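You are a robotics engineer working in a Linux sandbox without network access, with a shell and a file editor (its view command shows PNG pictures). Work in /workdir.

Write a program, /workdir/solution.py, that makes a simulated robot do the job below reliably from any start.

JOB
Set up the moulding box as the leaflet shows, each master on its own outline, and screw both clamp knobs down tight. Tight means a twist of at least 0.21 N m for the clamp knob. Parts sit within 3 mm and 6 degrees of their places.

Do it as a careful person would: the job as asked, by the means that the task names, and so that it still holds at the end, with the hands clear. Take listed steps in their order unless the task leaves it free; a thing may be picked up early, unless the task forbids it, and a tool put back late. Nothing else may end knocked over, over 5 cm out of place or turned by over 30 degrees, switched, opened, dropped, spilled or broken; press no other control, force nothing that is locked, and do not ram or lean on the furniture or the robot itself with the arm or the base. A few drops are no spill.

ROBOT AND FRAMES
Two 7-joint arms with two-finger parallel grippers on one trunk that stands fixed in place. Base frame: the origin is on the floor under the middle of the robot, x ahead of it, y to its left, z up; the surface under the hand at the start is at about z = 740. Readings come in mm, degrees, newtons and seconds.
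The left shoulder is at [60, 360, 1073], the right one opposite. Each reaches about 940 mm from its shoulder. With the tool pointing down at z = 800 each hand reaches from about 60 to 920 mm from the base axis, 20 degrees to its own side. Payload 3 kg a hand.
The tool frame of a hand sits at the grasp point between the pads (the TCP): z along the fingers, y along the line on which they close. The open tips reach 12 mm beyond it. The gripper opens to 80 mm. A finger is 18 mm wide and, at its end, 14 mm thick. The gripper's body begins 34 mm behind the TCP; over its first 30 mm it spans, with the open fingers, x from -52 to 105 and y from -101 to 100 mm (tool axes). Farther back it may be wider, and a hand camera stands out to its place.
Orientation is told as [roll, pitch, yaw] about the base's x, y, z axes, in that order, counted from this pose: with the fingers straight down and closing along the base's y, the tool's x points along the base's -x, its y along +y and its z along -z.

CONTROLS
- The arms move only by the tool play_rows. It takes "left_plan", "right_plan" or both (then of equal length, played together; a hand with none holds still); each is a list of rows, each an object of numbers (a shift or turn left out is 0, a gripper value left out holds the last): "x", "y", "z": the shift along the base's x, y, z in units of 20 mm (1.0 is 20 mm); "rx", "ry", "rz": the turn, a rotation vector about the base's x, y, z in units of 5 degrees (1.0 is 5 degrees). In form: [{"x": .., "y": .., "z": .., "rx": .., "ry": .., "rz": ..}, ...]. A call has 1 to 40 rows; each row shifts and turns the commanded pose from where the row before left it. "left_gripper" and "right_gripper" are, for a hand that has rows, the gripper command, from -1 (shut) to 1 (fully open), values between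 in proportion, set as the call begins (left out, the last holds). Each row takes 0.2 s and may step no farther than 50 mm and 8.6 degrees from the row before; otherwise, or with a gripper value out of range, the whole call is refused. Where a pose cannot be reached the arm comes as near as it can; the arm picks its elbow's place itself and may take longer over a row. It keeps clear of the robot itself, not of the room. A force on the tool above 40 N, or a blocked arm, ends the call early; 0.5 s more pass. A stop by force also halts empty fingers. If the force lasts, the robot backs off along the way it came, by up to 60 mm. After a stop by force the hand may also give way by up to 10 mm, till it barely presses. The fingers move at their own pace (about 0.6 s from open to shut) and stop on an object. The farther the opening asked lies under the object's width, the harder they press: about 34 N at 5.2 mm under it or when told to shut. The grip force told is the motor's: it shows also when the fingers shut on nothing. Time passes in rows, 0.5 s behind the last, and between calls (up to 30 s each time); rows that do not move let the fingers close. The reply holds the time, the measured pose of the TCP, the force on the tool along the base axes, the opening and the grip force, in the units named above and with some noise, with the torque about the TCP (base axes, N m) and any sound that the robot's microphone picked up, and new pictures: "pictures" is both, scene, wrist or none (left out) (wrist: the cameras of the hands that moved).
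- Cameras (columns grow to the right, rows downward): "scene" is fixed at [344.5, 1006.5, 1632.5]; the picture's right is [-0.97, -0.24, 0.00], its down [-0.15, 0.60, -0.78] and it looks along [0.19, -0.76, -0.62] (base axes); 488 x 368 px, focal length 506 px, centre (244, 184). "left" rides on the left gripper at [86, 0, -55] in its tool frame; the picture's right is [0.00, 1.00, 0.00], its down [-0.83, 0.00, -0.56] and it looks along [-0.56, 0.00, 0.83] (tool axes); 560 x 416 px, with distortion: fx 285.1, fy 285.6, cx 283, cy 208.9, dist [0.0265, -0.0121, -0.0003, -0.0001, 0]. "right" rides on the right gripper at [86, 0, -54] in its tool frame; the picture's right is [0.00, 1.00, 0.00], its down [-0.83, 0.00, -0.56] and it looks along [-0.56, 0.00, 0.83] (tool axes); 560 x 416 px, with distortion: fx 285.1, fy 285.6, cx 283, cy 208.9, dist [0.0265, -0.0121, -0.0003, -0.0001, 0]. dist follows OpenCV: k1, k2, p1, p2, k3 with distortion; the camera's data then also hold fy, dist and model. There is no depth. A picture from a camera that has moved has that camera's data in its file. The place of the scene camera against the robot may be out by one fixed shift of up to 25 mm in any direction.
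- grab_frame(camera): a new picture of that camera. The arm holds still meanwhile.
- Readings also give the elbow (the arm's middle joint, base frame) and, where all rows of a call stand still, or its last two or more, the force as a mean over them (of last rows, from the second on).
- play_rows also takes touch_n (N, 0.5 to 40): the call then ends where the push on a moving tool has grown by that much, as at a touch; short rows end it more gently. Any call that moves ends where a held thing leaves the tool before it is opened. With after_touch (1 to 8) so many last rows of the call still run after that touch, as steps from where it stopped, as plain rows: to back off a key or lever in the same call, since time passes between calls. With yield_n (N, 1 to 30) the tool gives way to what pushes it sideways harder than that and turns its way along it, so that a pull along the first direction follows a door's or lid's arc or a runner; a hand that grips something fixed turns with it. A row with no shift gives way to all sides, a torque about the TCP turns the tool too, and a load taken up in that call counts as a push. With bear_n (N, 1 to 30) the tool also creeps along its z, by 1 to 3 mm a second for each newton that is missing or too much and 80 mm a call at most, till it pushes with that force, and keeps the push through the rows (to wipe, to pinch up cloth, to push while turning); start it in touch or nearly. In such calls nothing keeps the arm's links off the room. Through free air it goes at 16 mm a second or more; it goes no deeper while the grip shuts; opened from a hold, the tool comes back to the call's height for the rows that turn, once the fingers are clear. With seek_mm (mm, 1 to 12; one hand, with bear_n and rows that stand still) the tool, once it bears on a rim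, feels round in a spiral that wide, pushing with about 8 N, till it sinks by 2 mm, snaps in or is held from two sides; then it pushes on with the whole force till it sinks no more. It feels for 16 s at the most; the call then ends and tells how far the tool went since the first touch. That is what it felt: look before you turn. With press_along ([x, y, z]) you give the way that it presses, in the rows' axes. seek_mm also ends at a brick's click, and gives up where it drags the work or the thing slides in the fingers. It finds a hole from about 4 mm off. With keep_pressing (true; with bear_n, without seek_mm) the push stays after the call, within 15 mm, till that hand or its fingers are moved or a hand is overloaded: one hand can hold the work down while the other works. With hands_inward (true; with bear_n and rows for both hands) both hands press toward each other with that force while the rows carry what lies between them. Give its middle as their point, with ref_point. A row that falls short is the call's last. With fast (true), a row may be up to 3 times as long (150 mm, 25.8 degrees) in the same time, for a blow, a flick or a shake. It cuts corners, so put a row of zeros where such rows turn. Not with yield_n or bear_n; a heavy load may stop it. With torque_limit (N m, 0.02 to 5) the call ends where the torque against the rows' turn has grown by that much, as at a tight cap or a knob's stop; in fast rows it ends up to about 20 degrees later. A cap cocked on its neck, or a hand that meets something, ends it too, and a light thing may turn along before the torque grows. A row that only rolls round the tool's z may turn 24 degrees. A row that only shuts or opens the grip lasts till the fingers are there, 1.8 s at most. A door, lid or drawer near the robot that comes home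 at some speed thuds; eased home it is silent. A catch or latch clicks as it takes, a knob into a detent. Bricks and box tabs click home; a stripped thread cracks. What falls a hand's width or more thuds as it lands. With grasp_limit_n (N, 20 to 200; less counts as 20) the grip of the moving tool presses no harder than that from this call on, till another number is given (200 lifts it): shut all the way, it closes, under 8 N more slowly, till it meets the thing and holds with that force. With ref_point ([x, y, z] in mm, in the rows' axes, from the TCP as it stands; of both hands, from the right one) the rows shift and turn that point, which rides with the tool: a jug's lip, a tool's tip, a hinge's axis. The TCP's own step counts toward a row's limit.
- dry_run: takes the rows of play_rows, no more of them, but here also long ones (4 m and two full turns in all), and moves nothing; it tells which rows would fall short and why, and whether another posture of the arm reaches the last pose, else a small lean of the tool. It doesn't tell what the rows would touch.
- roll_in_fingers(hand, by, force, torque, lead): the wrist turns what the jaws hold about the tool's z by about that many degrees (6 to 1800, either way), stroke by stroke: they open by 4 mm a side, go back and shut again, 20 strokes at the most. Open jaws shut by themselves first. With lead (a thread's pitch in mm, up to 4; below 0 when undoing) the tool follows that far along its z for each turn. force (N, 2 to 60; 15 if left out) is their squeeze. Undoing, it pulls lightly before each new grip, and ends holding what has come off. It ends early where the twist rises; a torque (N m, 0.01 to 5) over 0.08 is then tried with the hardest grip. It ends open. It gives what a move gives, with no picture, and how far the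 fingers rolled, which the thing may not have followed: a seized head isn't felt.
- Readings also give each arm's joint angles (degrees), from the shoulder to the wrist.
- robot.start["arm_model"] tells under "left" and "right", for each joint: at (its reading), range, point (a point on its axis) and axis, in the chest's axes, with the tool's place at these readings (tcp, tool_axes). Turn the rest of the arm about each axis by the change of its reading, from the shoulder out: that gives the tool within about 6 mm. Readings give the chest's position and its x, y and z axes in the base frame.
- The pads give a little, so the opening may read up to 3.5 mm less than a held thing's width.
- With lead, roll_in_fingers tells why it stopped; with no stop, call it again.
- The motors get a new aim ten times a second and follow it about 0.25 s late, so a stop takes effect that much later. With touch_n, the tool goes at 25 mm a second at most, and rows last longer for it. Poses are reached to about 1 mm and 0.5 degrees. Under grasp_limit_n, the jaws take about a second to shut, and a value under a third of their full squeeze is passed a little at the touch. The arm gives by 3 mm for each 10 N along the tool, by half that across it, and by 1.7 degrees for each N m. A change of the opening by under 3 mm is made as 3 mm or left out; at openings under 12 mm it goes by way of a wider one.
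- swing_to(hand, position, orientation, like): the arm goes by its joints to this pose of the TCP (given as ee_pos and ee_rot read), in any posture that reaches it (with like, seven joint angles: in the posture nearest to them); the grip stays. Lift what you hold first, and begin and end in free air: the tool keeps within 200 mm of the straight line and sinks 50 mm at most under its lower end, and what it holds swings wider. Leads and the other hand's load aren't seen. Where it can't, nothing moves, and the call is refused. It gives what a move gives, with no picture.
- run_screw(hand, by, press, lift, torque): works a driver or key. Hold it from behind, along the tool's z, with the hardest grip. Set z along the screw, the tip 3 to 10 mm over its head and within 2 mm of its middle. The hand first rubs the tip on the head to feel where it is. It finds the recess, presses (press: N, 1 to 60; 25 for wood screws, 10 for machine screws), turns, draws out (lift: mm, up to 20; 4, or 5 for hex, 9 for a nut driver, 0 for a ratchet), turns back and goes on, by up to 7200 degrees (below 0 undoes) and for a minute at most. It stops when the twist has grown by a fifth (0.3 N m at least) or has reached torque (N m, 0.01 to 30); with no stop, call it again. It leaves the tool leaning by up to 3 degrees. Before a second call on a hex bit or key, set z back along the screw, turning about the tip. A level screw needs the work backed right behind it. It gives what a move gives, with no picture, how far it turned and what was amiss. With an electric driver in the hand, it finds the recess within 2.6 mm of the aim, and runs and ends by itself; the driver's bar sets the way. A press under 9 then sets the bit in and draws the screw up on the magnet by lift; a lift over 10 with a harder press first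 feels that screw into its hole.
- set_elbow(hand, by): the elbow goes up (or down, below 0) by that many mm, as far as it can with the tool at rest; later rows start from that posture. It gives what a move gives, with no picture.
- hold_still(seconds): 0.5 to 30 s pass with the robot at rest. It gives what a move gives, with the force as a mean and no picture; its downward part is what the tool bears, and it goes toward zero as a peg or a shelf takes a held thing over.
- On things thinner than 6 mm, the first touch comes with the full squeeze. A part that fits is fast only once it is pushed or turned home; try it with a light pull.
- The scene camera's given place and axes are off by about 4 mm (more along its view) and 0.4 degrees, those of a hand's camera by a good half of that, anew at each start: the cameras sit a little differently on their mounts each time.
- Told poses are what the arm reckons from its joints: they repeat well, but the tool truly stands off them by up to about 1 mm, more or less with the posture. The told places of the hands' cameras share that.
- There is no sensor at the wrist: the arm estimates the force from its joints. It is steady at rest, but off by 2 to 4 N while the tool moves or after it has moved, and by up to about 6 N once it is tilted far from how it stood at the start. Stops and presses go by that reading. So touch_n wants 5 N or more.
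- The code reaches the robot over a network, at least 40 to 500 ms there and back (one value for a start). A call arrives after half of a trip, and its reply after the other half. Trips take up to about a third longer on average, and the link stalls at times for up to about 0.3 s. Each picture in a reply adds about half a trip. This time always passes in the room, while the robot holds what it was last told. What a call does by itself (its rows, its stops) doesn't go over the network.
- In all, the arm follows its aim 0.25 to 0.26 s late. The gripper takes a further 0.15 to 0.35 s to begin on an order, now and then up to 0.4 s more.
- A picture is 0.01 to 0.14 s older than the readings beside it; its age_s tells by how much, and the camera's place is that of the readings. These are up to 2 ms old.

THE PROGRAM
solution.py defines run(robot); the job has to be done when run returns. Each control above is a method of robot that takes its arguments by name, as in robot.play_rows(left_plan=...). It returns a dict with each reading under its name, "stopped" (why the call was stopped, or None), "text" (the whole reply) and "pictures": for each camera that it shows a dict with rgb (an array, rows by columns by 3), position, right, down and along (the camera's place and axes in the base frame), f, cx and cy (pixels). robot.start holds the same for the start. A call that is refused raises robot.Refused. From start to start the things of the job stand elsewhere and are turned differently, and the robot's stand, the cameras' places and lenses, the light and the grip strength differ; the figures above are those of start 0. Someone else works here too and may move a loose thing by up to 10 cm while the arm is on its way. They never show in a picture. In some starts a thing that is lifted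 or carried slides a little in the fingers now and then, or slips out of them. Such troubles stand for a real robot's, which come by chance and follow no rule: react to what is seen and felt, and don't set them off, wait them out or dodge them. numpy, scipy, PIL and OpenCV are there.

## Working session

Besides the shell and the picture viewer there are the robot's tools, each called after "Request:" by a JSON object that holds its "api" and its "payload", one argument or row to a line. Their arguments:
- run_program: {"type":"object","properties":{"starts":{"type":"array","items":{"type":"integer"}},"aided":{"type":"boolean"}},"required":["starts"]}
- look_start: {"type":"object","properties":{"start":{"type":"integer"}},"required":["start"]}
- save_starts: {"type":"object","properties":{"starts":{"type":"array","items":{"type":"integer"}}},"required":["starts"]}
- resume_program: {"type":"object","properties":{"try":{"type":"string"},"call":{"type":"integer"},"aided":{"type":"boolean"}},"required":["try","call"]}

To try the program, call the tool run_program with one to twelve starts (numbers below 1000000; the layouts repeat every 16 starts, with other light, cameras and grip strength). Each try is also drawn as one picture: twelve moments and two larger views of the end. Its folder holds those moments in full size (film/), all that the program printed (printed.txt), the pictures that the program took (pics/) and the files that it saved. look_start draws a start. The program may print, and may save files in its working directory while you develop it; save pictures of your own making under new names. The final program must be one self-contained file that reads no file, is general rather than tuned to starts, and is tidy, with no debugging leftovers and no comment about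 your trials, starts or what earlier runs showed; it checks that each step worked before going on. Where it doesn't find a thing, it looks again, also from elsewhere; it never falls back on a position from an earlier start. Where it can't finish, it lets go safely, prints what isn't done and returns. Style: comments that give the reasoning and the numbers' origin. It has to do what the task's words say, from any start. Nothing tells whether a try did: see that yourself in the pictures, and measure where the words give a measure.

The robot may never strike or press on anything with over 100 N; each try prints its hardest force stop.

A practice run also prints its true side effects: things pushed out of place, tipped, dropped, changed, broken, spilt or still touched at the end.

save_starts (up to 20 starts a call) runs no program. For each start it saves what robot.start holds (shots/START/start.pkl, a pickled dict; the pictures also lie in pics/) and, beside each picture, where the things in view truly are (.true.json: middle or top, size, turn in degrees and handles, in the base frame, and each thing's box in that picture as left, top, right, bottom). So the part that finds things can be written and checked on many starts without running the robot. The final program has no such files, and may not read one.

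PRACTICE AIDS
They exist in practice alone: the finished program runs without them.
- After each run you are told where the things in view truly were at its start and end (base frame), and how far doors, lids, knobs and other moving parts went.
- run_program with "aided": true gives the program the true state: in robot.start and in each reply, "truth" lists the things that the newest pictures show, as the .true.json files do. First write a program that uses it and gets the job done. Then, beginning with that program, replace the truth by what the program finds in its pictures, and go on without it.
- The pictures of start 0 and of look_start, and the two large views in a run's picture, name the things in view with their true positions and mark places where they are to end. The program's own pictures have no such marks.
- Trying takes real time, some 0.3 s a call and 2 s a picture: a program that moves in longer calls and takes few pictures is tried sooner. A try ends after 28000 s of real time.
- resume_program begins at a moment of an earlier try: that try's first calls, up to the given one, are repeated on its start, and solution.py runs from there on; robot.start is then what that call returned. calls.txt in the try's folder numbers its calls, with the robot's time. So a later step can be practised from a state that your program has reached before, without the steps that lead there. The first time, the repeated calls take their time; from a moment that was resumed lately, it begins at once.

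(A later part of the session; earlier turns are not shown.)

```bash
cd /workdir && cat build.sh && wc -l src/* dev/* && cat src/a_geometry.py src/b_kit.py
```

```text
#!/bin/sh
cd /workdir; python3 - "$@" <<'P'
import glob,sys
files=sorted(glob.glob('src/[a-x]_*.py'))+(sys.argv[1:] or glob.glob('src/z_*.py'))
open('solution.py','w').write('\n\n\n'.join(open(f).read().strip('\n') for f in files)+'\n')
P
     156 src/a_geometry.py
     142 src/b_kit.py
     406 src/c_vision.py
     175 src/d_arm.py
     258 src/e_planning.py
     251 src/f_job.py
       2 src/z_main.py
   20423 dev/a.png
   12831 dev/b.png
      32 dev/cam.py
       1 dev/corr13.npy
      46 dev/explore.py
       0 dev/fix13.pkl
      36 dev/kin.py
      28 dev/lib0.py
      14 dev/list.py
      61 dev/outl.pkl
       8 dev/sheet.py
   19842 dev/sheet_left.png
   20782 dev/sheet_right.png
   13920 dev/sheet_scene.png
      24 dev/t1.py
      12 dev/t10.py
      17 dev/t11.py
       9 dev/t12.py
      12 dev/t13.py
      12 dev/t14.py
      17 dev/t15.py
      28 dev/t16.py
      46 dev/t17.py
      25 dev/t18.py
       9 dev/t19.py
      11 dev/t2.py
      14 dev/t20.py
      11 dev/t21.py
      11 dev/t3.py
      30 dev/t4.py
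      46 dev/t5.py
      21 dev/t6.py
      22 dev/t7.py
       9 dev/t8.py
       5 dev/t9.py
      38 dev/tail.py
      57 dev/v.py
   89900 total
"""Set up the moulding box.

Lengths are in mm, angles in degrees, poses are 4 x 4 matrices.
"""
import itertools
from collections import namedtuple

import cv2
import numpy as np
from scipy.ndimage import gaussian_filter, maximum_filter
from scipy.spatial.transform import Rotation

# ---------------------------------------------------------------- geometry

TABLE = 740.0  # height of the table top, as the task gives it


def shift(x=0.0, y=0.0, z=0.0):
    pose = np.eye(4)
    pose[:3, 3] = x, y, z
    return pose


def spin(vector):
    """The turn by a rotation vector in degrees."""
    pose = np.eye(4)
    pose[:3, :3] = cv2.Rodrigues(np.radians(np.asarray(vector, float)))[0]
    return pose


def turn(x=0.0, y=0.0, z=0.0):
    """The turn about the fixed x, y and z axes, in that order."""
    return spin((0, 0, z)) @ spin((0, y, 0)) @ spin((x, 0, 0))


def nudge(six):
    """A small motion from three shifts and a rotation vector."""
    return shift(*six[:3]) @ spin(six[3:])


def turn_between(a, b):
    """The rotation vector, in base axes, that takes pose a to pose b."""
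    return np.degrees(Rotation.from_matrix(b[:3, :3] @ a[:3, :3].T).as_rotvec())


def invert(pose):
    return np.linalg.inv(pose)


def moved(pose, points):
    return np.asarray(points, float) @ pose[:3, :3].T + pose[:3, 3]


def upended(up):
    """The least turn after which this direction of a thing points up."""
    pose = np.eye(4)
    pose[:3, :3] = Rotation.align_vectors([(0, 0, 1)], [up])[0].as_matrix()
    return pose


def about(point, motion):
    """The motion, with its turn taken about this point."""
    return shift(*point) @ motion @ shift(*-np.asarray(point))


def apart(a, b):
    """The distance and the angle between two poses."""
    return length(a[:3, 3] - b[:3, 3]), length(turn_between(a, b))


def tilt(pose):
    return np.degrees(np.arccos(np.clip(pose[2, 2], -1, 1)))


def heading(pose):
    return np.degrees(np.arctan2(pose[1, 0], pose[0, 0]))


def wrap(angle, period=360.0):
    return (angle + period / 2) % period - period / 2


def length(vector):
    return float(np.linalg.norm(vector))


def unit(vector):
    return vector / (length(vector) + 1e-9)


def ramp(value, low, high):
    """0 at low, 1 at high, linear in between."""
    return np.clip((value - low) / (high - low), 0, 1)


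def rectangle(x0, x1, y0, y1):
    return np.array([[x0, y0], [x1, y0], [x1, y1], [x0, y1]], float)


def circle(radius, x=0.0, lobes=0.0, corners=16):
    """A round outline about (x, 0), with six lobes of the given height."""
    angle = np.linspace(0, 2 * np.pi, corners, endpoint=False)
    radius = radius + lobes * np.cos(6 * angle)
    return np.c_[x + radius * np.cos(angle), radius * np.sin(angle)]


def inset(outline, by):
    """The anticlockwise outline drawn inward by so much."""
    side = np.roll(outline, -1, 0) - outline
    side /= np.linalg.norm(side, axis=1)[:, None]
    after = side[:, ::-1] * (-1, 1)
    before = np.roll(after, 1, 0)
    return outline + by * (after + before) / (1 + (after * before).sum(1))[:, None]


def loft(outline, *levels, pose=np.eye(4)):
    """A solid as a stack of rings: the outline at each (height, inset)."""
    rings = [np.c_[inset(outline, by), np.full(len(outline), z)] for z, by in levels]
    return moved(pose, rings)


def prism(outline, bottom, top):
    return loft(outline, (bottom, 0), (top, 0))


def along_lines(starts, ends, spacing):
    """Evenly spread points on line segments, and the step vector at each."""
    points, steps = [], []
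    for start, end in zip(starts, ends):
        count = max(1, round(length(end - start) / spacing))
        step = (end - start) / count
        points.append(start + np.outer(np.arange(count) + 0.5, step))
        steps.append(np.tile(step, (count, 1)))
    return np.vstack(points), np.vstack(steps)


def edge_points(solids, spacing):
    """Points and steps along all edges of some solids."""
    starts, ends = [], []
    for rings in solids:
        starts += [rings.reshape(-1, 3), rings[:-1].reshape(-1, 3)]
        ends += [np.roll(rings, -1, 1).reshape(-1, 3), rings[1:].reshape(-1, 3)]
    return along_lines(np.vstack(starts), np.vstack(ends), spacing)


def skin_points(rings, spacing=6.0):
    """Points all over a solid, too close together for a finger to pass between."""
    points = [edge_points([rings], spacing / 2)[0]]
    for ring in (rings[0], rings[-1]):
        middle = ring.mean(0)
        axes = np.linalg.svd(ring - middle)[2][:2]
        flat = ((ring - middle) @ axes.T).astype(np.float32)
        grid = itertools.product(*map(np.arange, flat.min(0), flat.max(0), (spacing,) * 2))
        points += [middle + np.array(spot) @ axes for spot in grid
                   if cv2.pointPolygonTest(flat, tuple(map(float, spot)), False) > 0]
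    return np.vstack(points)
# ---------------------------------------------------------------- the kit
# All sizes were measured in rectified close-up pictures of the kit. Each
# shape stands upright in its own frame, with the origin under its middle.


def traced(text):
    return np.array([pair.split(",") for pair in text.split()], float)


# The outlines painted on the board, each about its key. A master is 0.2 mm
# smaller all round than its outline.
OUTLINES = {
    "frog": traced("""
        22.2,0.1 21.2,3.0 15.2,8.5 12.3,14.4 10.4,16.5 8.5,17.3 6.0,17.6 3.2,16.5 0.3,14.7
        -2.2,14.6 -6.4,16.8 -9.1,17.0 -11.3,16.3 -12.8,14.9 -13.6,13.3 -14.7,8.6 -16.2,6.7
        -19.8,3.8 -21.0,2.5 -22.2,-0.3 -22.3,-3.7 -20.6,-7.7 -18.6,-10.0 -16.1,-12.0
        -13.0,-13.5 -8.3,-14.9 -3.0,-15.5 0.3,-15.5 6.3,-14.9 12.4,-13.2 17.6,-10.6
        19.9,-8.5 21.7,-5.7 22.4,-2.8"""),
    "heart": traced("""
        17.3,14.4 12.7,15.3 8.5,15.0 5.0,13.7 1.5,11.0 -0.3,10.6 -5.3,13.6 -7.8,14.2
        -11.2,14.5 -14.8,13.8 -16.9,12.9 -19.3,11.2 -20.7,9.9 -22.4,6.3 -22.8,3.5
        -21.8,-0.7 -19.0,-4.9 -13.2,-10.6 -1.4,-20.2 0.1,-20.8 1.9,-20.2 14.0,-9.8
        17.5,-6.0 20.1,-2.2 22.0,3.5 21.7,8.8 20.0,11.9"""),
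    "butterfly": traced("""
        -20.5,11.3 -21.6,8.9 -21.8,6.9 -20.4,2.9 -18.0,-0.1 -12.0,-3.0 -11.8,-4.3
        -15.4,-6.9 -16.7,-9.4 -16.8,-12.4 -15.5,-14.7 -13.0,-16.4 -10.5,-16.9 -7.9,-16.2
        -5.7,-15.0 -3.1,-12.6 -0.9,-11.7 2.2,-11.9 6.9,-14.4 10.1,-15.3 12.6,-14.9
        14.4,-13.9 16.2,-11.5 16.4,-9.0 15.4,-6.9 12.0,-5.0 12.0,-3.8 16.8,-2.2 19.0,-0.4
        21.6,3.1 22.7,6.8 22.2,9.0 21.0,11.0 19.3,12.4 16.8,13.3 13.8,13.2 8.1,11.5
        4.4,12.8 1.8,9.8 0.1,9.1 -1.9,9.5 -4.1,12.9 -8.0,11.8 -12.2,13.5 -14.8,14.1
        -17.8,13.5"""),
}
KEY_X = {"frog": -54.0, "heart": 0.0, "butterfly": 54.0}
BOARD_TOP, GROOVE_FLOOR = 19.0, 14.0
LONG_GROOVE_Y, END_GROOVE_X = 39.0, 88.0
WALL_HEIGHT = 44.0
STUD_X, STUD_TOP = 118.0, 84.0
HEEL_X, HEEL_TOP = 140.0, 58.0  # the post under a strap's heel, level with the walls
STRAP_HOLE_X, STRAP_HEIGHT = 2.0, 10.0  # its hole for the stud; its nose points to -x


class Shape:
    """The model of one kind of thing.

    symmetry: the turn about z after which it is the same again.
    paint: white outlines on it.
    underside: points within and around a mark that only its underside has.
    """

    def __init__(self, name, colour, solids, symmetry=360, paint=(), underside=(), spacing=0.8):
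        self.name, self.colour, self.solids = name, colour, solids
        self.symmetry, self.underside = symmetry, underside
        self.twins = [turn(z=yaw) for yaw in range(0, 360, symmetry)]
        self.corners = np.vstack([rings.reshape(-1, 3) for rings in solids])
        self.bounds = np.stack([self.corners.min(0), self.corners.max(0)], 1)
        self.middle = self.bounds.mean(1)
        self.radius = np.linalg.norm(self.corners - self.middle, axis=1).max()
        self.edges = edge_points(solids, spacing)
        self.skin = np.vstack([skin_points(rings) for rings in solids])
        self.paint = paint and along_lines(
            np.vstack(paint), np.vstack([np.roll(ring, -1, 0) for ring in paint]), 0.8)


def master(name, *levels):
    """A master, with the dark 17 x 9 pocket for its key underneath."""
    pocket = [(x, y, 0) for x in (-6, -3, 0, 3, 6) for y in (-2.5, 0, 2.5)]
    rim = [(x, y, 0) for x in (-8, -4, 0, 4, 8) for y in (-7, 7)]
    return Shape(name + " master", "ochre", [loft(inset(OUTLINES[name], 0.2), *levels)],
                 underside=(np.array(pocket), np.array(rim)))


def wall(name, colour, half, notch_x, notch_up):
    """A wall 10 thick with two half-lap notches, 11.6 wide, eased at the mouth."""
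    profile = [(-half, 0), (half, 0), (half, WALL_HEIGHT)]
    for x in (notch_x, -notch_x):
        profile += [(x + 7.3, WALL_HEIGHT), (x + 5.8, WALL_HEIGHT - 2), (x + 5.8, 21.5),
                    (x - 5.8, 21.5), (x - 5.8, WALL_HEIGHT - 2), (x - 7.3, WALL_HEIGHT)]
    profile = np.array(profile + [(-half, WALL_HEIGHT)], float)
    stand = turn(x=90) if notch_up else shift(z=WALL_HEIGHT) @ turn(x=-90)
    solid = loft(profile, (-5, 0.5), (-4.5, 0), (4.5, 0), (5, 0.5), pose=stand)
    return Shape(name, colour, [solid], 180)


def knob():
    """A black grip with six lobes on a brass hub."""
    grip = loft(circle(15, lobes=1, corners=48), (5, 0), (16, 0), (17, 1))
    hub, rim = prism(circle(6.5), 0, 5)[0], prism(circle(12), 0, 5)[1]
    return Shape("clamp knob", "black", [grip, prism(circle(9), 0, 5)], 60, underside=(hub, rim))


def board():
    """The plate with its rounded corners, and the white outlines on it."""
    quarter = circle(6, corners=16)[:5]
    plate = np.vstack([quarter + (154, 64), quarter[::-1] * (-1, 1) + (-154, 64),
                       -quarter - (154, 64), quarter[::-1] * (1, -1) + (154, -64)])
    paint = [prism(OUTLINES[name] + (x, 0), 0, BOARD_TOP)[1] for name, x in KEY_X.items()]
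    solid = loft(plate, (0, 0), (BOARD_TOP - 1, 0), (BOARD_TOP, 1))
    return Shape("board", "slate", [solid], paint=paint, spacing=2)


FROG = master("frog", (0, 0), (15, 0), (16.5, 1))
HEART = master("heart", (0, 0), (16.5, 0), (17.5, 0.8))
BUTTERFLY = master("butterfly", (0, 0), (14, 0), (16, 1.4))
MASTERS = (FROG, HEART, BUTTERFLY)
LONG_WALL = wall("long wall", "white", 105, END_GROOVE_X, True)
END_WALL = wall("end wall", "blue", 55, LONG_GROOVE_Y, False)
WALLS = (LONG_WALL, END_WALL)
STRAP = Shape("clamp strap", "red", [loft(
    traced("34,-13 34,13 -18,13 -34,8 -34,-8 -18,-13"),
    (0, 0.6), (0.6, 0), (STRAP_HEIGHT - 0.6, 0), (STRAP_HEIGHT, 0.6))])
KNOB = knob()
BOARD = board()
POSTS = Shape("posts", None, [
    prism(circle(radius, side * x), BOARD_TOP, top) for side in (-1, 1)
    for radius, x, top in ((4, STUD_X, STUD_TOP), (8, HEEL_X, HEEL_TOP),
                           (3, HEEL_X, HEEL_TOP + 9))], spacing=4)
# An A3 sheet that leans back by 27 degrees; the origin is on its lower edge.
LEAFLET = Shape("leaflet", "paper", [loft(
    rectangle(-210, 210, 0, 297), (-2, 0), (0, 0), pose=turn(x=63))], spacing=3)


class Thing:
    """A shape at a pose."""

    def __init__(self, shape, pose):
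        self.shape, self.pose = shape, pose

    @property
    def middle(self):
        return moved(self.pose, self.shape.middle)

    @property
    def corners(self):
        return moved(self.pose, self.shape.corners)

    @property
    def solids(self):
        return [moved(self.pose, rings) for rings in self.shape.solids]

    def carried(self, pose):
        """The same thing, given that its own pose is told in this frame."""
        return Thing(self.shape, pose @ self.pose)
```

```bash
cd /workdir && cat src/c_vision.py
```

```text
# ---------------------------------------------------------------- seeing

Fit = namedtuple("Fit", "pose score seen")
# How far a fit may shift a pose along x, y and z and turn it about them.
ON_A_FLAT = (20, 20, 0.01, 0.01, 0.01, 20)
ANY_WAY = (8, 8, 8, 12, 12, 12)


def finger_solids(opening):
    """The two fingers in the tool frame, a little larger than they are."""
    side = traced("0,-7.5 10,-24 10,-34 27,-34 27,-24 15,-7 15,12.5 0,12.5")
    return [np.array([np.c_[np.full(len(side), x), sign * (side[:, 0] + opening / 2),
                            side[:, 1]] for x in (-10.5, 10.5)]) for sign in (-1, 1)]


def sample(image, pixels):
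    pixels = pixels.astype(np.float32)
    return cv2.remap(image, pixels[..., 0], pixels[..., 1], cv2.INTER_LINEAR)


def fill_solids(mask, projected, scale=1, corner=0):
    """Draw the silhouettes of solids, given as rings of pixels, into a mask."""
    for rings in projected:
        rings = np.clip((rings - corner) * scale * 16, -1e6, 1e6).round().astype(np.int32)
        for ring in rings:
            cv2.fillPoly(mask, [ring], 1, shift=4)
        beside = np.roll(rings, -1, 1)
        sides = np.stack([rings[:-1], beside[:-1], beside[1:], rings[1:]], 2)
        for side in sides.reshape(-1, 4, 2):
            cv2.fillConvexPoly(mask, side, 1, shift=4)
    return mask


def colour_maps(image):
    """For each colour of the kit: how much each pixel is like it, from 0 to 1.

    Logarithms of colour ratios do not change with the shade, and taking them
    against the table's wood removes the cast of the light and of the camera.
    """
    log = np.log(cv2.GaussianBlur(image, (0, 0), 0.6) + 4)
    red, yellow, light = log[..., 0] - log[..., 1], log[..., 1] - log[..., 2], log.mean(2)
    wood = (red > 0.08) & (red < 0.4) & (yellow > 0.22) & (yellow < 0.62)
    if wood.mean() > 0.02:
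        red, yellow, light = (v - np.median(v[wood]) for v in (red, yellow, light))
    else:  # no table in view: take the wood under neutral light
        red, yellow, light = red - 0.2, yellow - 0.4, light - 4.85
    # Wood, greys and ochre all lie on the line red = 0.45 * yellow.
    scarlet = ramp(red - 0.45 * yellow, 0.1, 0.45)
    blue = ramp(-red - yellow, 0.8, 1.1)
    ochre = ramp(yellow, 0.06, 0.28) * (1 - scarlet)
    pale = ramp(-yellow, 0.06, 0.3) * (1 - scarlet)
    grey = pale * (1 - blue)
    return {"red": scarlet, "blue": blue, "ochre": ochre, "paper": pale,
            "white": grey * ramp(light, -0.65, 0.1),
            "black": pale * ramp(-light, 0.05, 0.7),
            "slate": np.maximum(pale, np.maximum(ochre, scarlet)),
            "paint": ramp(light, -0.6, 0.7)}


class View:
    """One picture of a hand's camera, freed of distortion."""

    def __init__(self, picture, camera, tool, opening):
        self.camera, self.tool = camera, tool
        self.focal = np.array([picture["f"], picture.get("fy", picture["f"])])
        self.centre = np.array([picture["cx"], picture["cy"]])
        matrix = np.diag([*self.focal, 1.0])
        matrix[:2, 2] = self.centre
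        self.size = picture["rgb"].shape[:2]
        maps = cv2.initUndistortRectifyMap(
            matrix, np.array(picture.get("dist", np.zeros(5)), float), None, matrix,
            self.size[::-1], cv2.CV_32FC1)
        self.image = np.clip(cv2.remap(picture["rgb"].astype(np.float32), *maps,
                                       cv2.INTER_CUBIC, borderMode=cv2.BORDER_REPLICATE), 0, 255)
        self.colours = colour_maps(self.image)
        border = np.ones(self.size, np.uint8)
        border[2:-2, 2:-2] = 0
        self.blind = cv2.remap(border, *maps, cv2.INTER_NEAREST, borderValue=1)
        self.blind |= self.mask([moved(tool, rings) for rings in finger_solids(opening)], 3)

    def pixels(self, points, camera=None):
        seen = moved(invert(self.camera if camera is None else camera), points)
        return seen[..., :2] / np.maximum(seen[..., 2:], 5) * self.focal + self.centre

    def mask(self, solids, margin=0):
        mask = fill_solids(np.zeros(self.size, np.uint8), map(self.pixels, solids))
        return cv2.dilate(mask, np.ones((2 * margin + 1,) * 2, np.uint8))

    def clear_of(self, things, above=0.0):
        """1 where the picture shows neither the fingers nor what these things have above a height.

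        The camera looks down, so only what is higher than a thing can hide it.
        """
        solids = [np.maximum(rings, (-np.inf, -np.inf, above)) for thing in things
                  for rings in thing.solids if rings[..., 2].max() > above]
        return (1 - (self.blind | self.mask(solids, 2))).astype(np.float32)


def contour(view, shape, pose):
    """The shape's edge points that lie on its silhouette, and their outward normals."""
    points, steps = shape.edges
    at = view.pixels(moved(pose, points))
    along = view.pixels(moved(pose, points + steps)) - at
    size = np.linalg.norm(along, axis=1) + 1e-9
    normal = along[:, ::-1] * (1, -1) / size[:, None]
    within = (at > 2).all(1) & (at < np.array(view.size[::-1]) - 3).all(1)
    if not within.any():
        return points[:0], normal[:0], size[:0]
    # Drawn four times finer, the silhouette tells an outer edge from one just inside it.
    corner = at[within].min(0) - 2
    width, height = ((at[within].max(0) + 2 - corner) * 4).astype(int) + 1
    mask = fill_solids(np.zeros((height, width), np.uint8),
                       [view.pixels(moved(pose, rings)) for rings in shape.solids], 4, corner)
    probes = (at[within] - corner + 0.4 * np.array([normal[within], -normal[within]])) * 4
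    ahead, behind = mask[probes[..., 1].round().astype(int), probes[..., 0].round().astype(int)]
    sign = np.zeros(len(points))
    sign[within] = behind.astype(float) - ahead
    return points[sign != 0], (normal * sign[:, None])[sign != 0], size[sign != 0]


def paint_contour(view, shape, pose):
    """The same for the outlines that are painted on the shape."""
    points, steps = shape.paint
    along = view.pixels(moved(pose, points + steps)) - view.pixels(moved(pose, points))
    size = np.linalg.norm(along, axis=1) + 1e-9
    return points, along[:, ::-1] * (-1, 1) / size[:, None], size


Matches = namedtuple("Matches", "points normals targets sizes strengths")


def match_edges(view, clear, shape, pose, reach):
    """Look across each visible edge of the model for the edge in the picture.

    The sharpest step within reach pixels wins, counted the more as the
    shape's own colour lies inside of it and another colour outside.
    """
    groups = [(*contour(view, shape, pose), shape.colour)]
    if shape.paint:
        groups.append((*paint_contour(view, shape, pose), "paint"))
    offsets = np.arange(-reach - 2, reach + 2.01, 0.5)
    found = [Matches(np.zeros((0, 3)), np.zeros((0, 2)), *np.zeros((3, 0)))]
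    for points, normals, sizes, colour in groups:
        if len(points) == 0:
            continue
        at = view.pixels(moved(pose, points))
        lines = at[:, None] + offsets[:, None] * normals[:, None]
        free = sample(clear, lines)
        rgb, like = sample(view.image, lines), sample(view.colours[colour], lines)
        step = np.linalg.norm(rgb[:, 6:-2] - rgb[:, 2:-6], axis=2)
        right_way = np.clip(like[:, :-8] - like[:, 8:], 0, 1)
        merit = step * (0.08 + right_way) * free[:, :-8] * free[:, 8:]
        merit *= np.exp(-0.5 * (offsets[4:-4] / reach) ** 2)
        rows, best = np.arange(len(at)), np.clip(merit.argmax(1), 1, step.shape[1] - 2)
        # The colour only picks the edge. Its place is the peak of the plain step.
        best += np.argmax([step[rows, best + i] for i in (-1, 0, 1)], 0) - 1
        best = np.clip(best, 1, step.shape[1] - 2)
        before, peak, after = (step[rows, best + i] for i in (-1, 0, 1))
        fraction = (before - after) / (2 * np.minimum(before - 2 * peak + after, -1e-3))
        offset = offsets[4:-4][best] + 0.5 * np.clip(fraction, -1, 1)
        strength = ramp(peak, 4, 20) * ramp(right_way[rows, best], -0.15, 0.35)
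        middle = len(offsets) // 2
        keep = free[:, middle - 4:middle + 5].min(1) > 0.99
        found.append(Matches(*(values[keep] for values in (
            points, normals, (at * normals).sum(1) + offset, sizes, strength))))
    return Matches(*map(np.concatenate, zip(*found)))


def misses(view, matches, pose, camera=None):
    """How many pixels each model edge lies off its match."""
    pixels = view.pixels(moved(pose, matches.points), camera)
    return (pixels * matches.normals).sum(1) - matches.targets


def align(views, clears, shape, arrange, spreads, reaches):
    """Robust least squares on the edges, for unknowns with the given prior spreads.

    arrange(unknowns, view) gives the shape's pose and the camera's.
    """
    spreads = np.array(spreads, float)
    unknowns = np.zeros(len(spreads))
    for reach in reaches:
        matched = []
        for view, clear in zip(views, clears):
            pose, camera = arrange(unknowns, view)
            as_seen = view.camera @ invert(camera) @ pose
            matched.append((view, match_edges(view, clear, shape, as_seen, reach)))

        def errors(values):
            return np.concatenate([misses(view, matches, *arrange(values, view))
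                                   for view, matches in matched])

        # Edge errors are about half a pixel, and alike over some 12 pixels of contour.
        trust = np.concatenate([m.strengths * m.sizes for _, m in matched]) / 12 / 0.5 ** 2
        first = errors(unknowns)
        slopes = np.array([errors(unknowns + 0.01 * unit) - first
                           for unit in np.eye(len(spreads))]).T / 0.01
        step = np.zeros(len(spreads))
        for scale in (1.0, 0.6, 0.4, 0.3):
            weight = trust / (1 + ((first + slopes @ step) / (scale * reach)) ** 2) ** 2
            step = -np.linalg.solve(
                slopes.T @ (slopes * weight[:, None]) + np.diag(spreads ** -2),
                slopes.T @ (weight * first) + unknowns / spreads ** 2)
        unknowns = unknowns + step
    return unknowns


def right_side_up(views, clears, shape, pose):
    """From 1 down to 0.3, as the faces in view show the underside's mark where they should not."""
    agreed, weight = 0.02, 0.02
    top = shape.bounds[2, 1]
    for view, clear in zip(views, clears):
        facing = unit(view.camera[:3, 3] - moved(pose, shape.middle)) @ pose[:3, 2]
        spots = [view.pixels(moved(pose, points * (1, 1, 0) + (0, 0, top) if facing > 0 else points))
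                 for points in shape.underside]
        within, around = (np.log(np.median(sample(view.image, at[None])[0], 0) + 8) for at in spots)
        marked = ramp(np.abs(within - around)[:2].max(), 0.15, 0.35)
        shown = ramp(abs(facing), 0.25, 0.6) * sample(clear, np.vstack(spots)[None]).min()
        agreed += shown * (1 - marked if facing > 0 else marked)
        weight += shown
    return 0.3 + 0.7 * agreed / weight


def judge(views, clears, shape, pose):
    """How well the pictures bear out a pose, and how much of the contour they show."""
    agreed = shown = inside = area = seen = 0.0
    for view, clear in zip(views, clears):
        matches = match_edges(view, clear, shape, pose, 3)
        agreed += (matches.sizes * matches.strengths
                   * ramp(np.abs(misses(view, matches, pose)), 2.2, 0.8)).sum()
        shown += matches.sizes.sum()
        mask = view.mask(Thing(shape, pose).solids) * clear
        inside += (mask * view.colours[shape.colour]).sum()
        area += mask.sum()
        hull = cv2.convexHull(view.pixels(moved(pose, shape.corners)).astype(np.float32))
        seen = max(seen, min(1.0, matches.sizes.sum() / (cv2.arcLength(hull, True) + 1)))
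    score = agreed / (shown + 20) * ramp(inside / (area + 1), 0.2, 0.7)
    if shape.underside:
        score *= right_side_up(views, clears, shape, pose)
    return Fit(pose, float(score), seen)


def fit(views, clears, shape, pose, spreads=ON_A_FLAT, axes=np.eye(4), reaches=(6, 4, 3, 2, 2)):
    """Refine a pose. The spreads say how far it may shift and turn in the given axes."""
    pivot = axes.copy()
    pivot[:3, 3] = moved(pose, shape.middle)
    rest = invert(pivot) @ pose
    unknowns = align(views, clears, shape,
                     lambda six, view: (pivot @ nudge(six) @ rest, view.camera), spreads, reaches)
    return judge(views, clears, shape, pivot @ nudge(unknowns) @ rest)


def footprint_peaks(views, clears, shape, window, cell, count):
    """Rough poses for a shape that stands upright on the table, at so many places.

    Only over its footprint has a thing its colour both when the picture is
    laid on the plane of its foot and when it is laid on that of its top. That
    map is correlated with the footprint, turned step by step.
    """
    solids = shape.solids
    bottom, top = TABLE + solids[0][..., 2].min(), TABLE + solids[0][..., 2].max()
    x0, x1, y0, y1 = window
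    x, y = np.meshgrid(np.arange(x0, x1, cell), np.arange(y0, y1, cell))
    total, weight = np.zeros((2, *x.shape), np.float32)
    for view, clear in zip(views, clears):
        levels = [view.pixels(np.dstack([x, y, np.full(x.shape, z)]))
                  for z in (bottom + 1, (bottom + top) / 2, top - 1)]
        shown = np.min([sample(clear, at) for at in levels], 0)
        total += shown * np.min([sample(view.colours[shape.colour], at) for at in levels], 0)
        weight += shown
    evidence = total / np.maximum(weight, 0.5)
    half = int((shape.radius + 10) / cell) + 1
    steps = int(shape.symmetry / min(10, 280 / shape.radius))  # the ends move by 5 mm a step
    yaws = np.linspace(0, shape.symmetry, steps, endpoint=False)
    rim = cv2.getStructuringElement(cv2.MORPH_ELLIPSE, (2 * int(6 / cell) + 1,) * 2)
    scores = []
    for yaw in yaws:
        flat = [moved(turn(z=yaw), rings)[..., :2] / cell for rings in solids]
        foot = fill_solids(np.zeros((2 * half + 1,) * 2, np.uint8), flat, corner=-half)
        around = cv2.dilate(foot, rim) - foot
        kernel = (foot / foot.sum() - around / around.sum()).astype(np.float32)
        scores.append(cv2.filter2D(evidence, -1, kernel, borderType=cv2.BORDER_CONSTANT))
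    scores = np.array(scores)
    best = scores.max(0)
    places = np.argwhere((best == maximum_filter(best, 2 * int(12 / cell) + 1)) & (best > 0.15))
    poses, near = [], int(4 / cell) + 1
    for i, j in places[np.argsort(-best[tuple(places.T)])[:count]]:
        i, j = max(i - near, 0), max(j - near, 0)
        patch = scores[:, i:i + 2 * near + 1, j:j + 2 * near + 1]
        by_yaw = patch.max((1, 2))
        peaks = np.flatnonzero((by_yaw == maximum_filter(by_yaw, 3, mode="wrap"))
                               & (by_yaw > 0.7 * by_yaw.max()))
        for k in peaks[np.argsort(-by_yaw[peaks])[:4]]:
            at = tuple(np.add((i, j), np.unravel_index(patch[k].argmax(), patch[k].shape)))
            poses.append(shift(x[at], y[at], TABLE) @ turn(z=yaws[k]))
    return poses


def best_views(views, clears, thing, count=3):
    """The few views, with their masks, that show a thing largest and most from above."""
    def worth(view, clear):
        ray = view.camera[:3, 3] - thing.middle
        shown = sample(clear, view.pixels(moved(thing.pose, thing.shape.corners))[None]).mean()
        return shown ** 2 * ray[2] ** 2 / length(ray) ** 3

    worths = np.array(list(map(worth, views, clears)))
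    order = [i for i in np.argsort(-worths)[:count] if worths[i] >= 0.4 * worths.max()]
    return [views[i] for i in order], [clears[i] for i in order]


def colour_spots(views, clears, shape, window, count):
    """Points, best first, that have the shape's colour from whichever side they are seen."""
    cell = 4.0
    x0, x1, y0, y1 = window
    heights = TABLE + np.arange(5, 90, 8.0)
    grid = np.stack(np.meshgrid(heights, np.arange(x0, x1, cell), np.arange(y0, y1, cell),
                                indexing="ij"), -1)[..., (1, 2, 0)]
    total, weight = np.zeros((2, *grid.shape[:3]), np.float32)
    for view, clear in zip(views, clears):
        at = view.pixels(grid).reshape(-1, grid.shape[2], 2)
        shown = sample(clear, at).reshape(total.shape)
        total += shown * sample(view.colours[shape.colour], at).reshape(total.shape)
        weight += shown
    # What one view alone shows counts less, and things rather lie low than high.
    evidence = (total / (weight + 0.5)) ** 3 * np.linspace(1, 0.6, len(heights))[:, None, None]
    blur = min(shape.radius / 2, 25) / cell
    evidence = gaussian_filter(evidence, (0.7, blur, blur), mode="nearest")
    best = evidence.max(0)
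    places = np.argwhere((best == maximum_filter(best, int(shape.radius * 2 / cell)))
                         & (best > 0.01))
    return [grid[evidence[:, i, j].argmax(), i, j]
            for i, j in places[np.argsort(-best[tuple(places.T)])[:count]]]


def any_pose(views, clears, shape, spot):
    """The pose of a part that lies at this spot in whichever way.

    A random search finds poses whose silhouettes cover much of the part's
    colour and little else. The edges then decide between those and their
    half turns, which have much the same silhouettes.
    """
    rng = np.random.default_rng(0)
    hull = shape.corners - shape.middle
    gains = [cv2.resize((2 * view.colours[shape.colour] - 0.9) * clear, None, fx=0.5, fy=0.5,
                        interpolation=cv2.INTER_AREA)
             * length(view.camera[:3, 3] - spot) ** 2 for view, clear in zip(views, clears)]

    def rate(middles, turns):
        points = hull @ turns.as_matrix().transpose(0, 2, 1)
        middles[:, 2] = np.maximum(middles[:, 2], TABLE - points[..., 2].min(1))
        scores = np.zeros(len(middles))
        for view, gain in zip(views, gains):
            at = np.clip(view.pixels(points + middles[:, None]) / 2 - 0.25, -999, 999)
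            for i, outline in enumerate((at * 16).astype(np.int32)):
                mask = cv2.fillConvexPoly(np.zeros(gain.shape, np.uint8),
                                          cv2.convexHull(outline), 1, shift=4)
                scores[i] += cv2.mean(gain, mask)[0] * cv2.countNonZero(mask)
        return scores

    turns = Rotation.from_quat(rng.normal(size=(800, 4)))
    middles = spot + rng.normal(0, shape.radius / 8, (800, 3))
    climbed = []
    for first in np.argsort(-rate(middles, turns))[:12]:
        middle, rotation = middles[first], turns[first]
        for scale in np.geomspace(1, 0.06, 14):
            steps = scale * rng.normal(size=(20, 6)) * (rng.random((20, 6)) < 0.5)
            steps[0] = 0
            tried = middle + steps[:, :3] * (5 + shape.radius / 8)
            spun = rotation * Rotation.from_rotvec(steps[:, 3:] * 15 / np.sqrt((hull ** 2).max(0)))
            scores = rate(tried, spun)
            middle, rotation = tried[scores.argmax()], spun[scores.argmax()]
        climbed.append((scores.max(), shift(*middle) @ spin(rotation.as_rotvec(degrees=True))))
    starts = []
    for _, pose in sorted(climbed, key=lambda entry: -entry[0]):
        for half_turn in (np.eye(4), turn(x=180), turn(y=180), turn(z=180)):
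            start = pose @ half_turn @ shift(*-shape.middle)
            if not any(np.less(apart(start @ twin, other), (8, 12)).all()
                       for other in starts for twin in shape.twins):
                starts.append(start)
    fits = [fit(views, clears, shape, start, ANY_WAY, reaches=(8, 5, 3)) for start in starts[:20]]
    return fit(views, clears, shape, max(fits, key=lambda found: found.score).pose, ANY_WAY)


def leaflet_guess(views):
    """The rough pose of the leaflet: paper above its lower edge and wood before it."""
    across = np.linspace(-200, 200, 9)
    on_sheet = moved(turn(x=63), [(x, up, 0) for x in across for up in (6, 25, 90)])
    on_wood = [(x, y, 0) for x in across for y in (-7, -18)]
    on_wood += [(side * x, y, 0) for side in (-1, 1) for x in (220, 240) for y in (-7, 0, 5)]
    x, y = np.meshgrid(np.arange(700, 1100, 5.0), np.arange(-400, 500, 10.0))
    feet = np.c_[x.ravel(), y.ravel(), np.full(x.size, TABLE)]
    best = (0.0, None)
    for yaw in range(-120, -59, 3):  # it faces the robot
        paper = []
        for points in (on_sheet, on_wood):
            total, weight = np.zeros((2, len(feet), len(points)), np.float32)
            for view in views:
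                at = view.pixels(feet[:, None] + moved(turn(z=yaw), points))
                shown = sample(view.clear_of([]), at)
                total += shown * sample(view.colours["paper"], at)
                weight += shown
            paper.append(((total + 0.05) / (weight + 0.1)).mean(1))
        score = paper[0] - paper[1]
        if score.max() > best[0]:
            best = (score.max(), shift(*feet[score.argmax()]) @ turn(z=yaw))
    return best[1]
```

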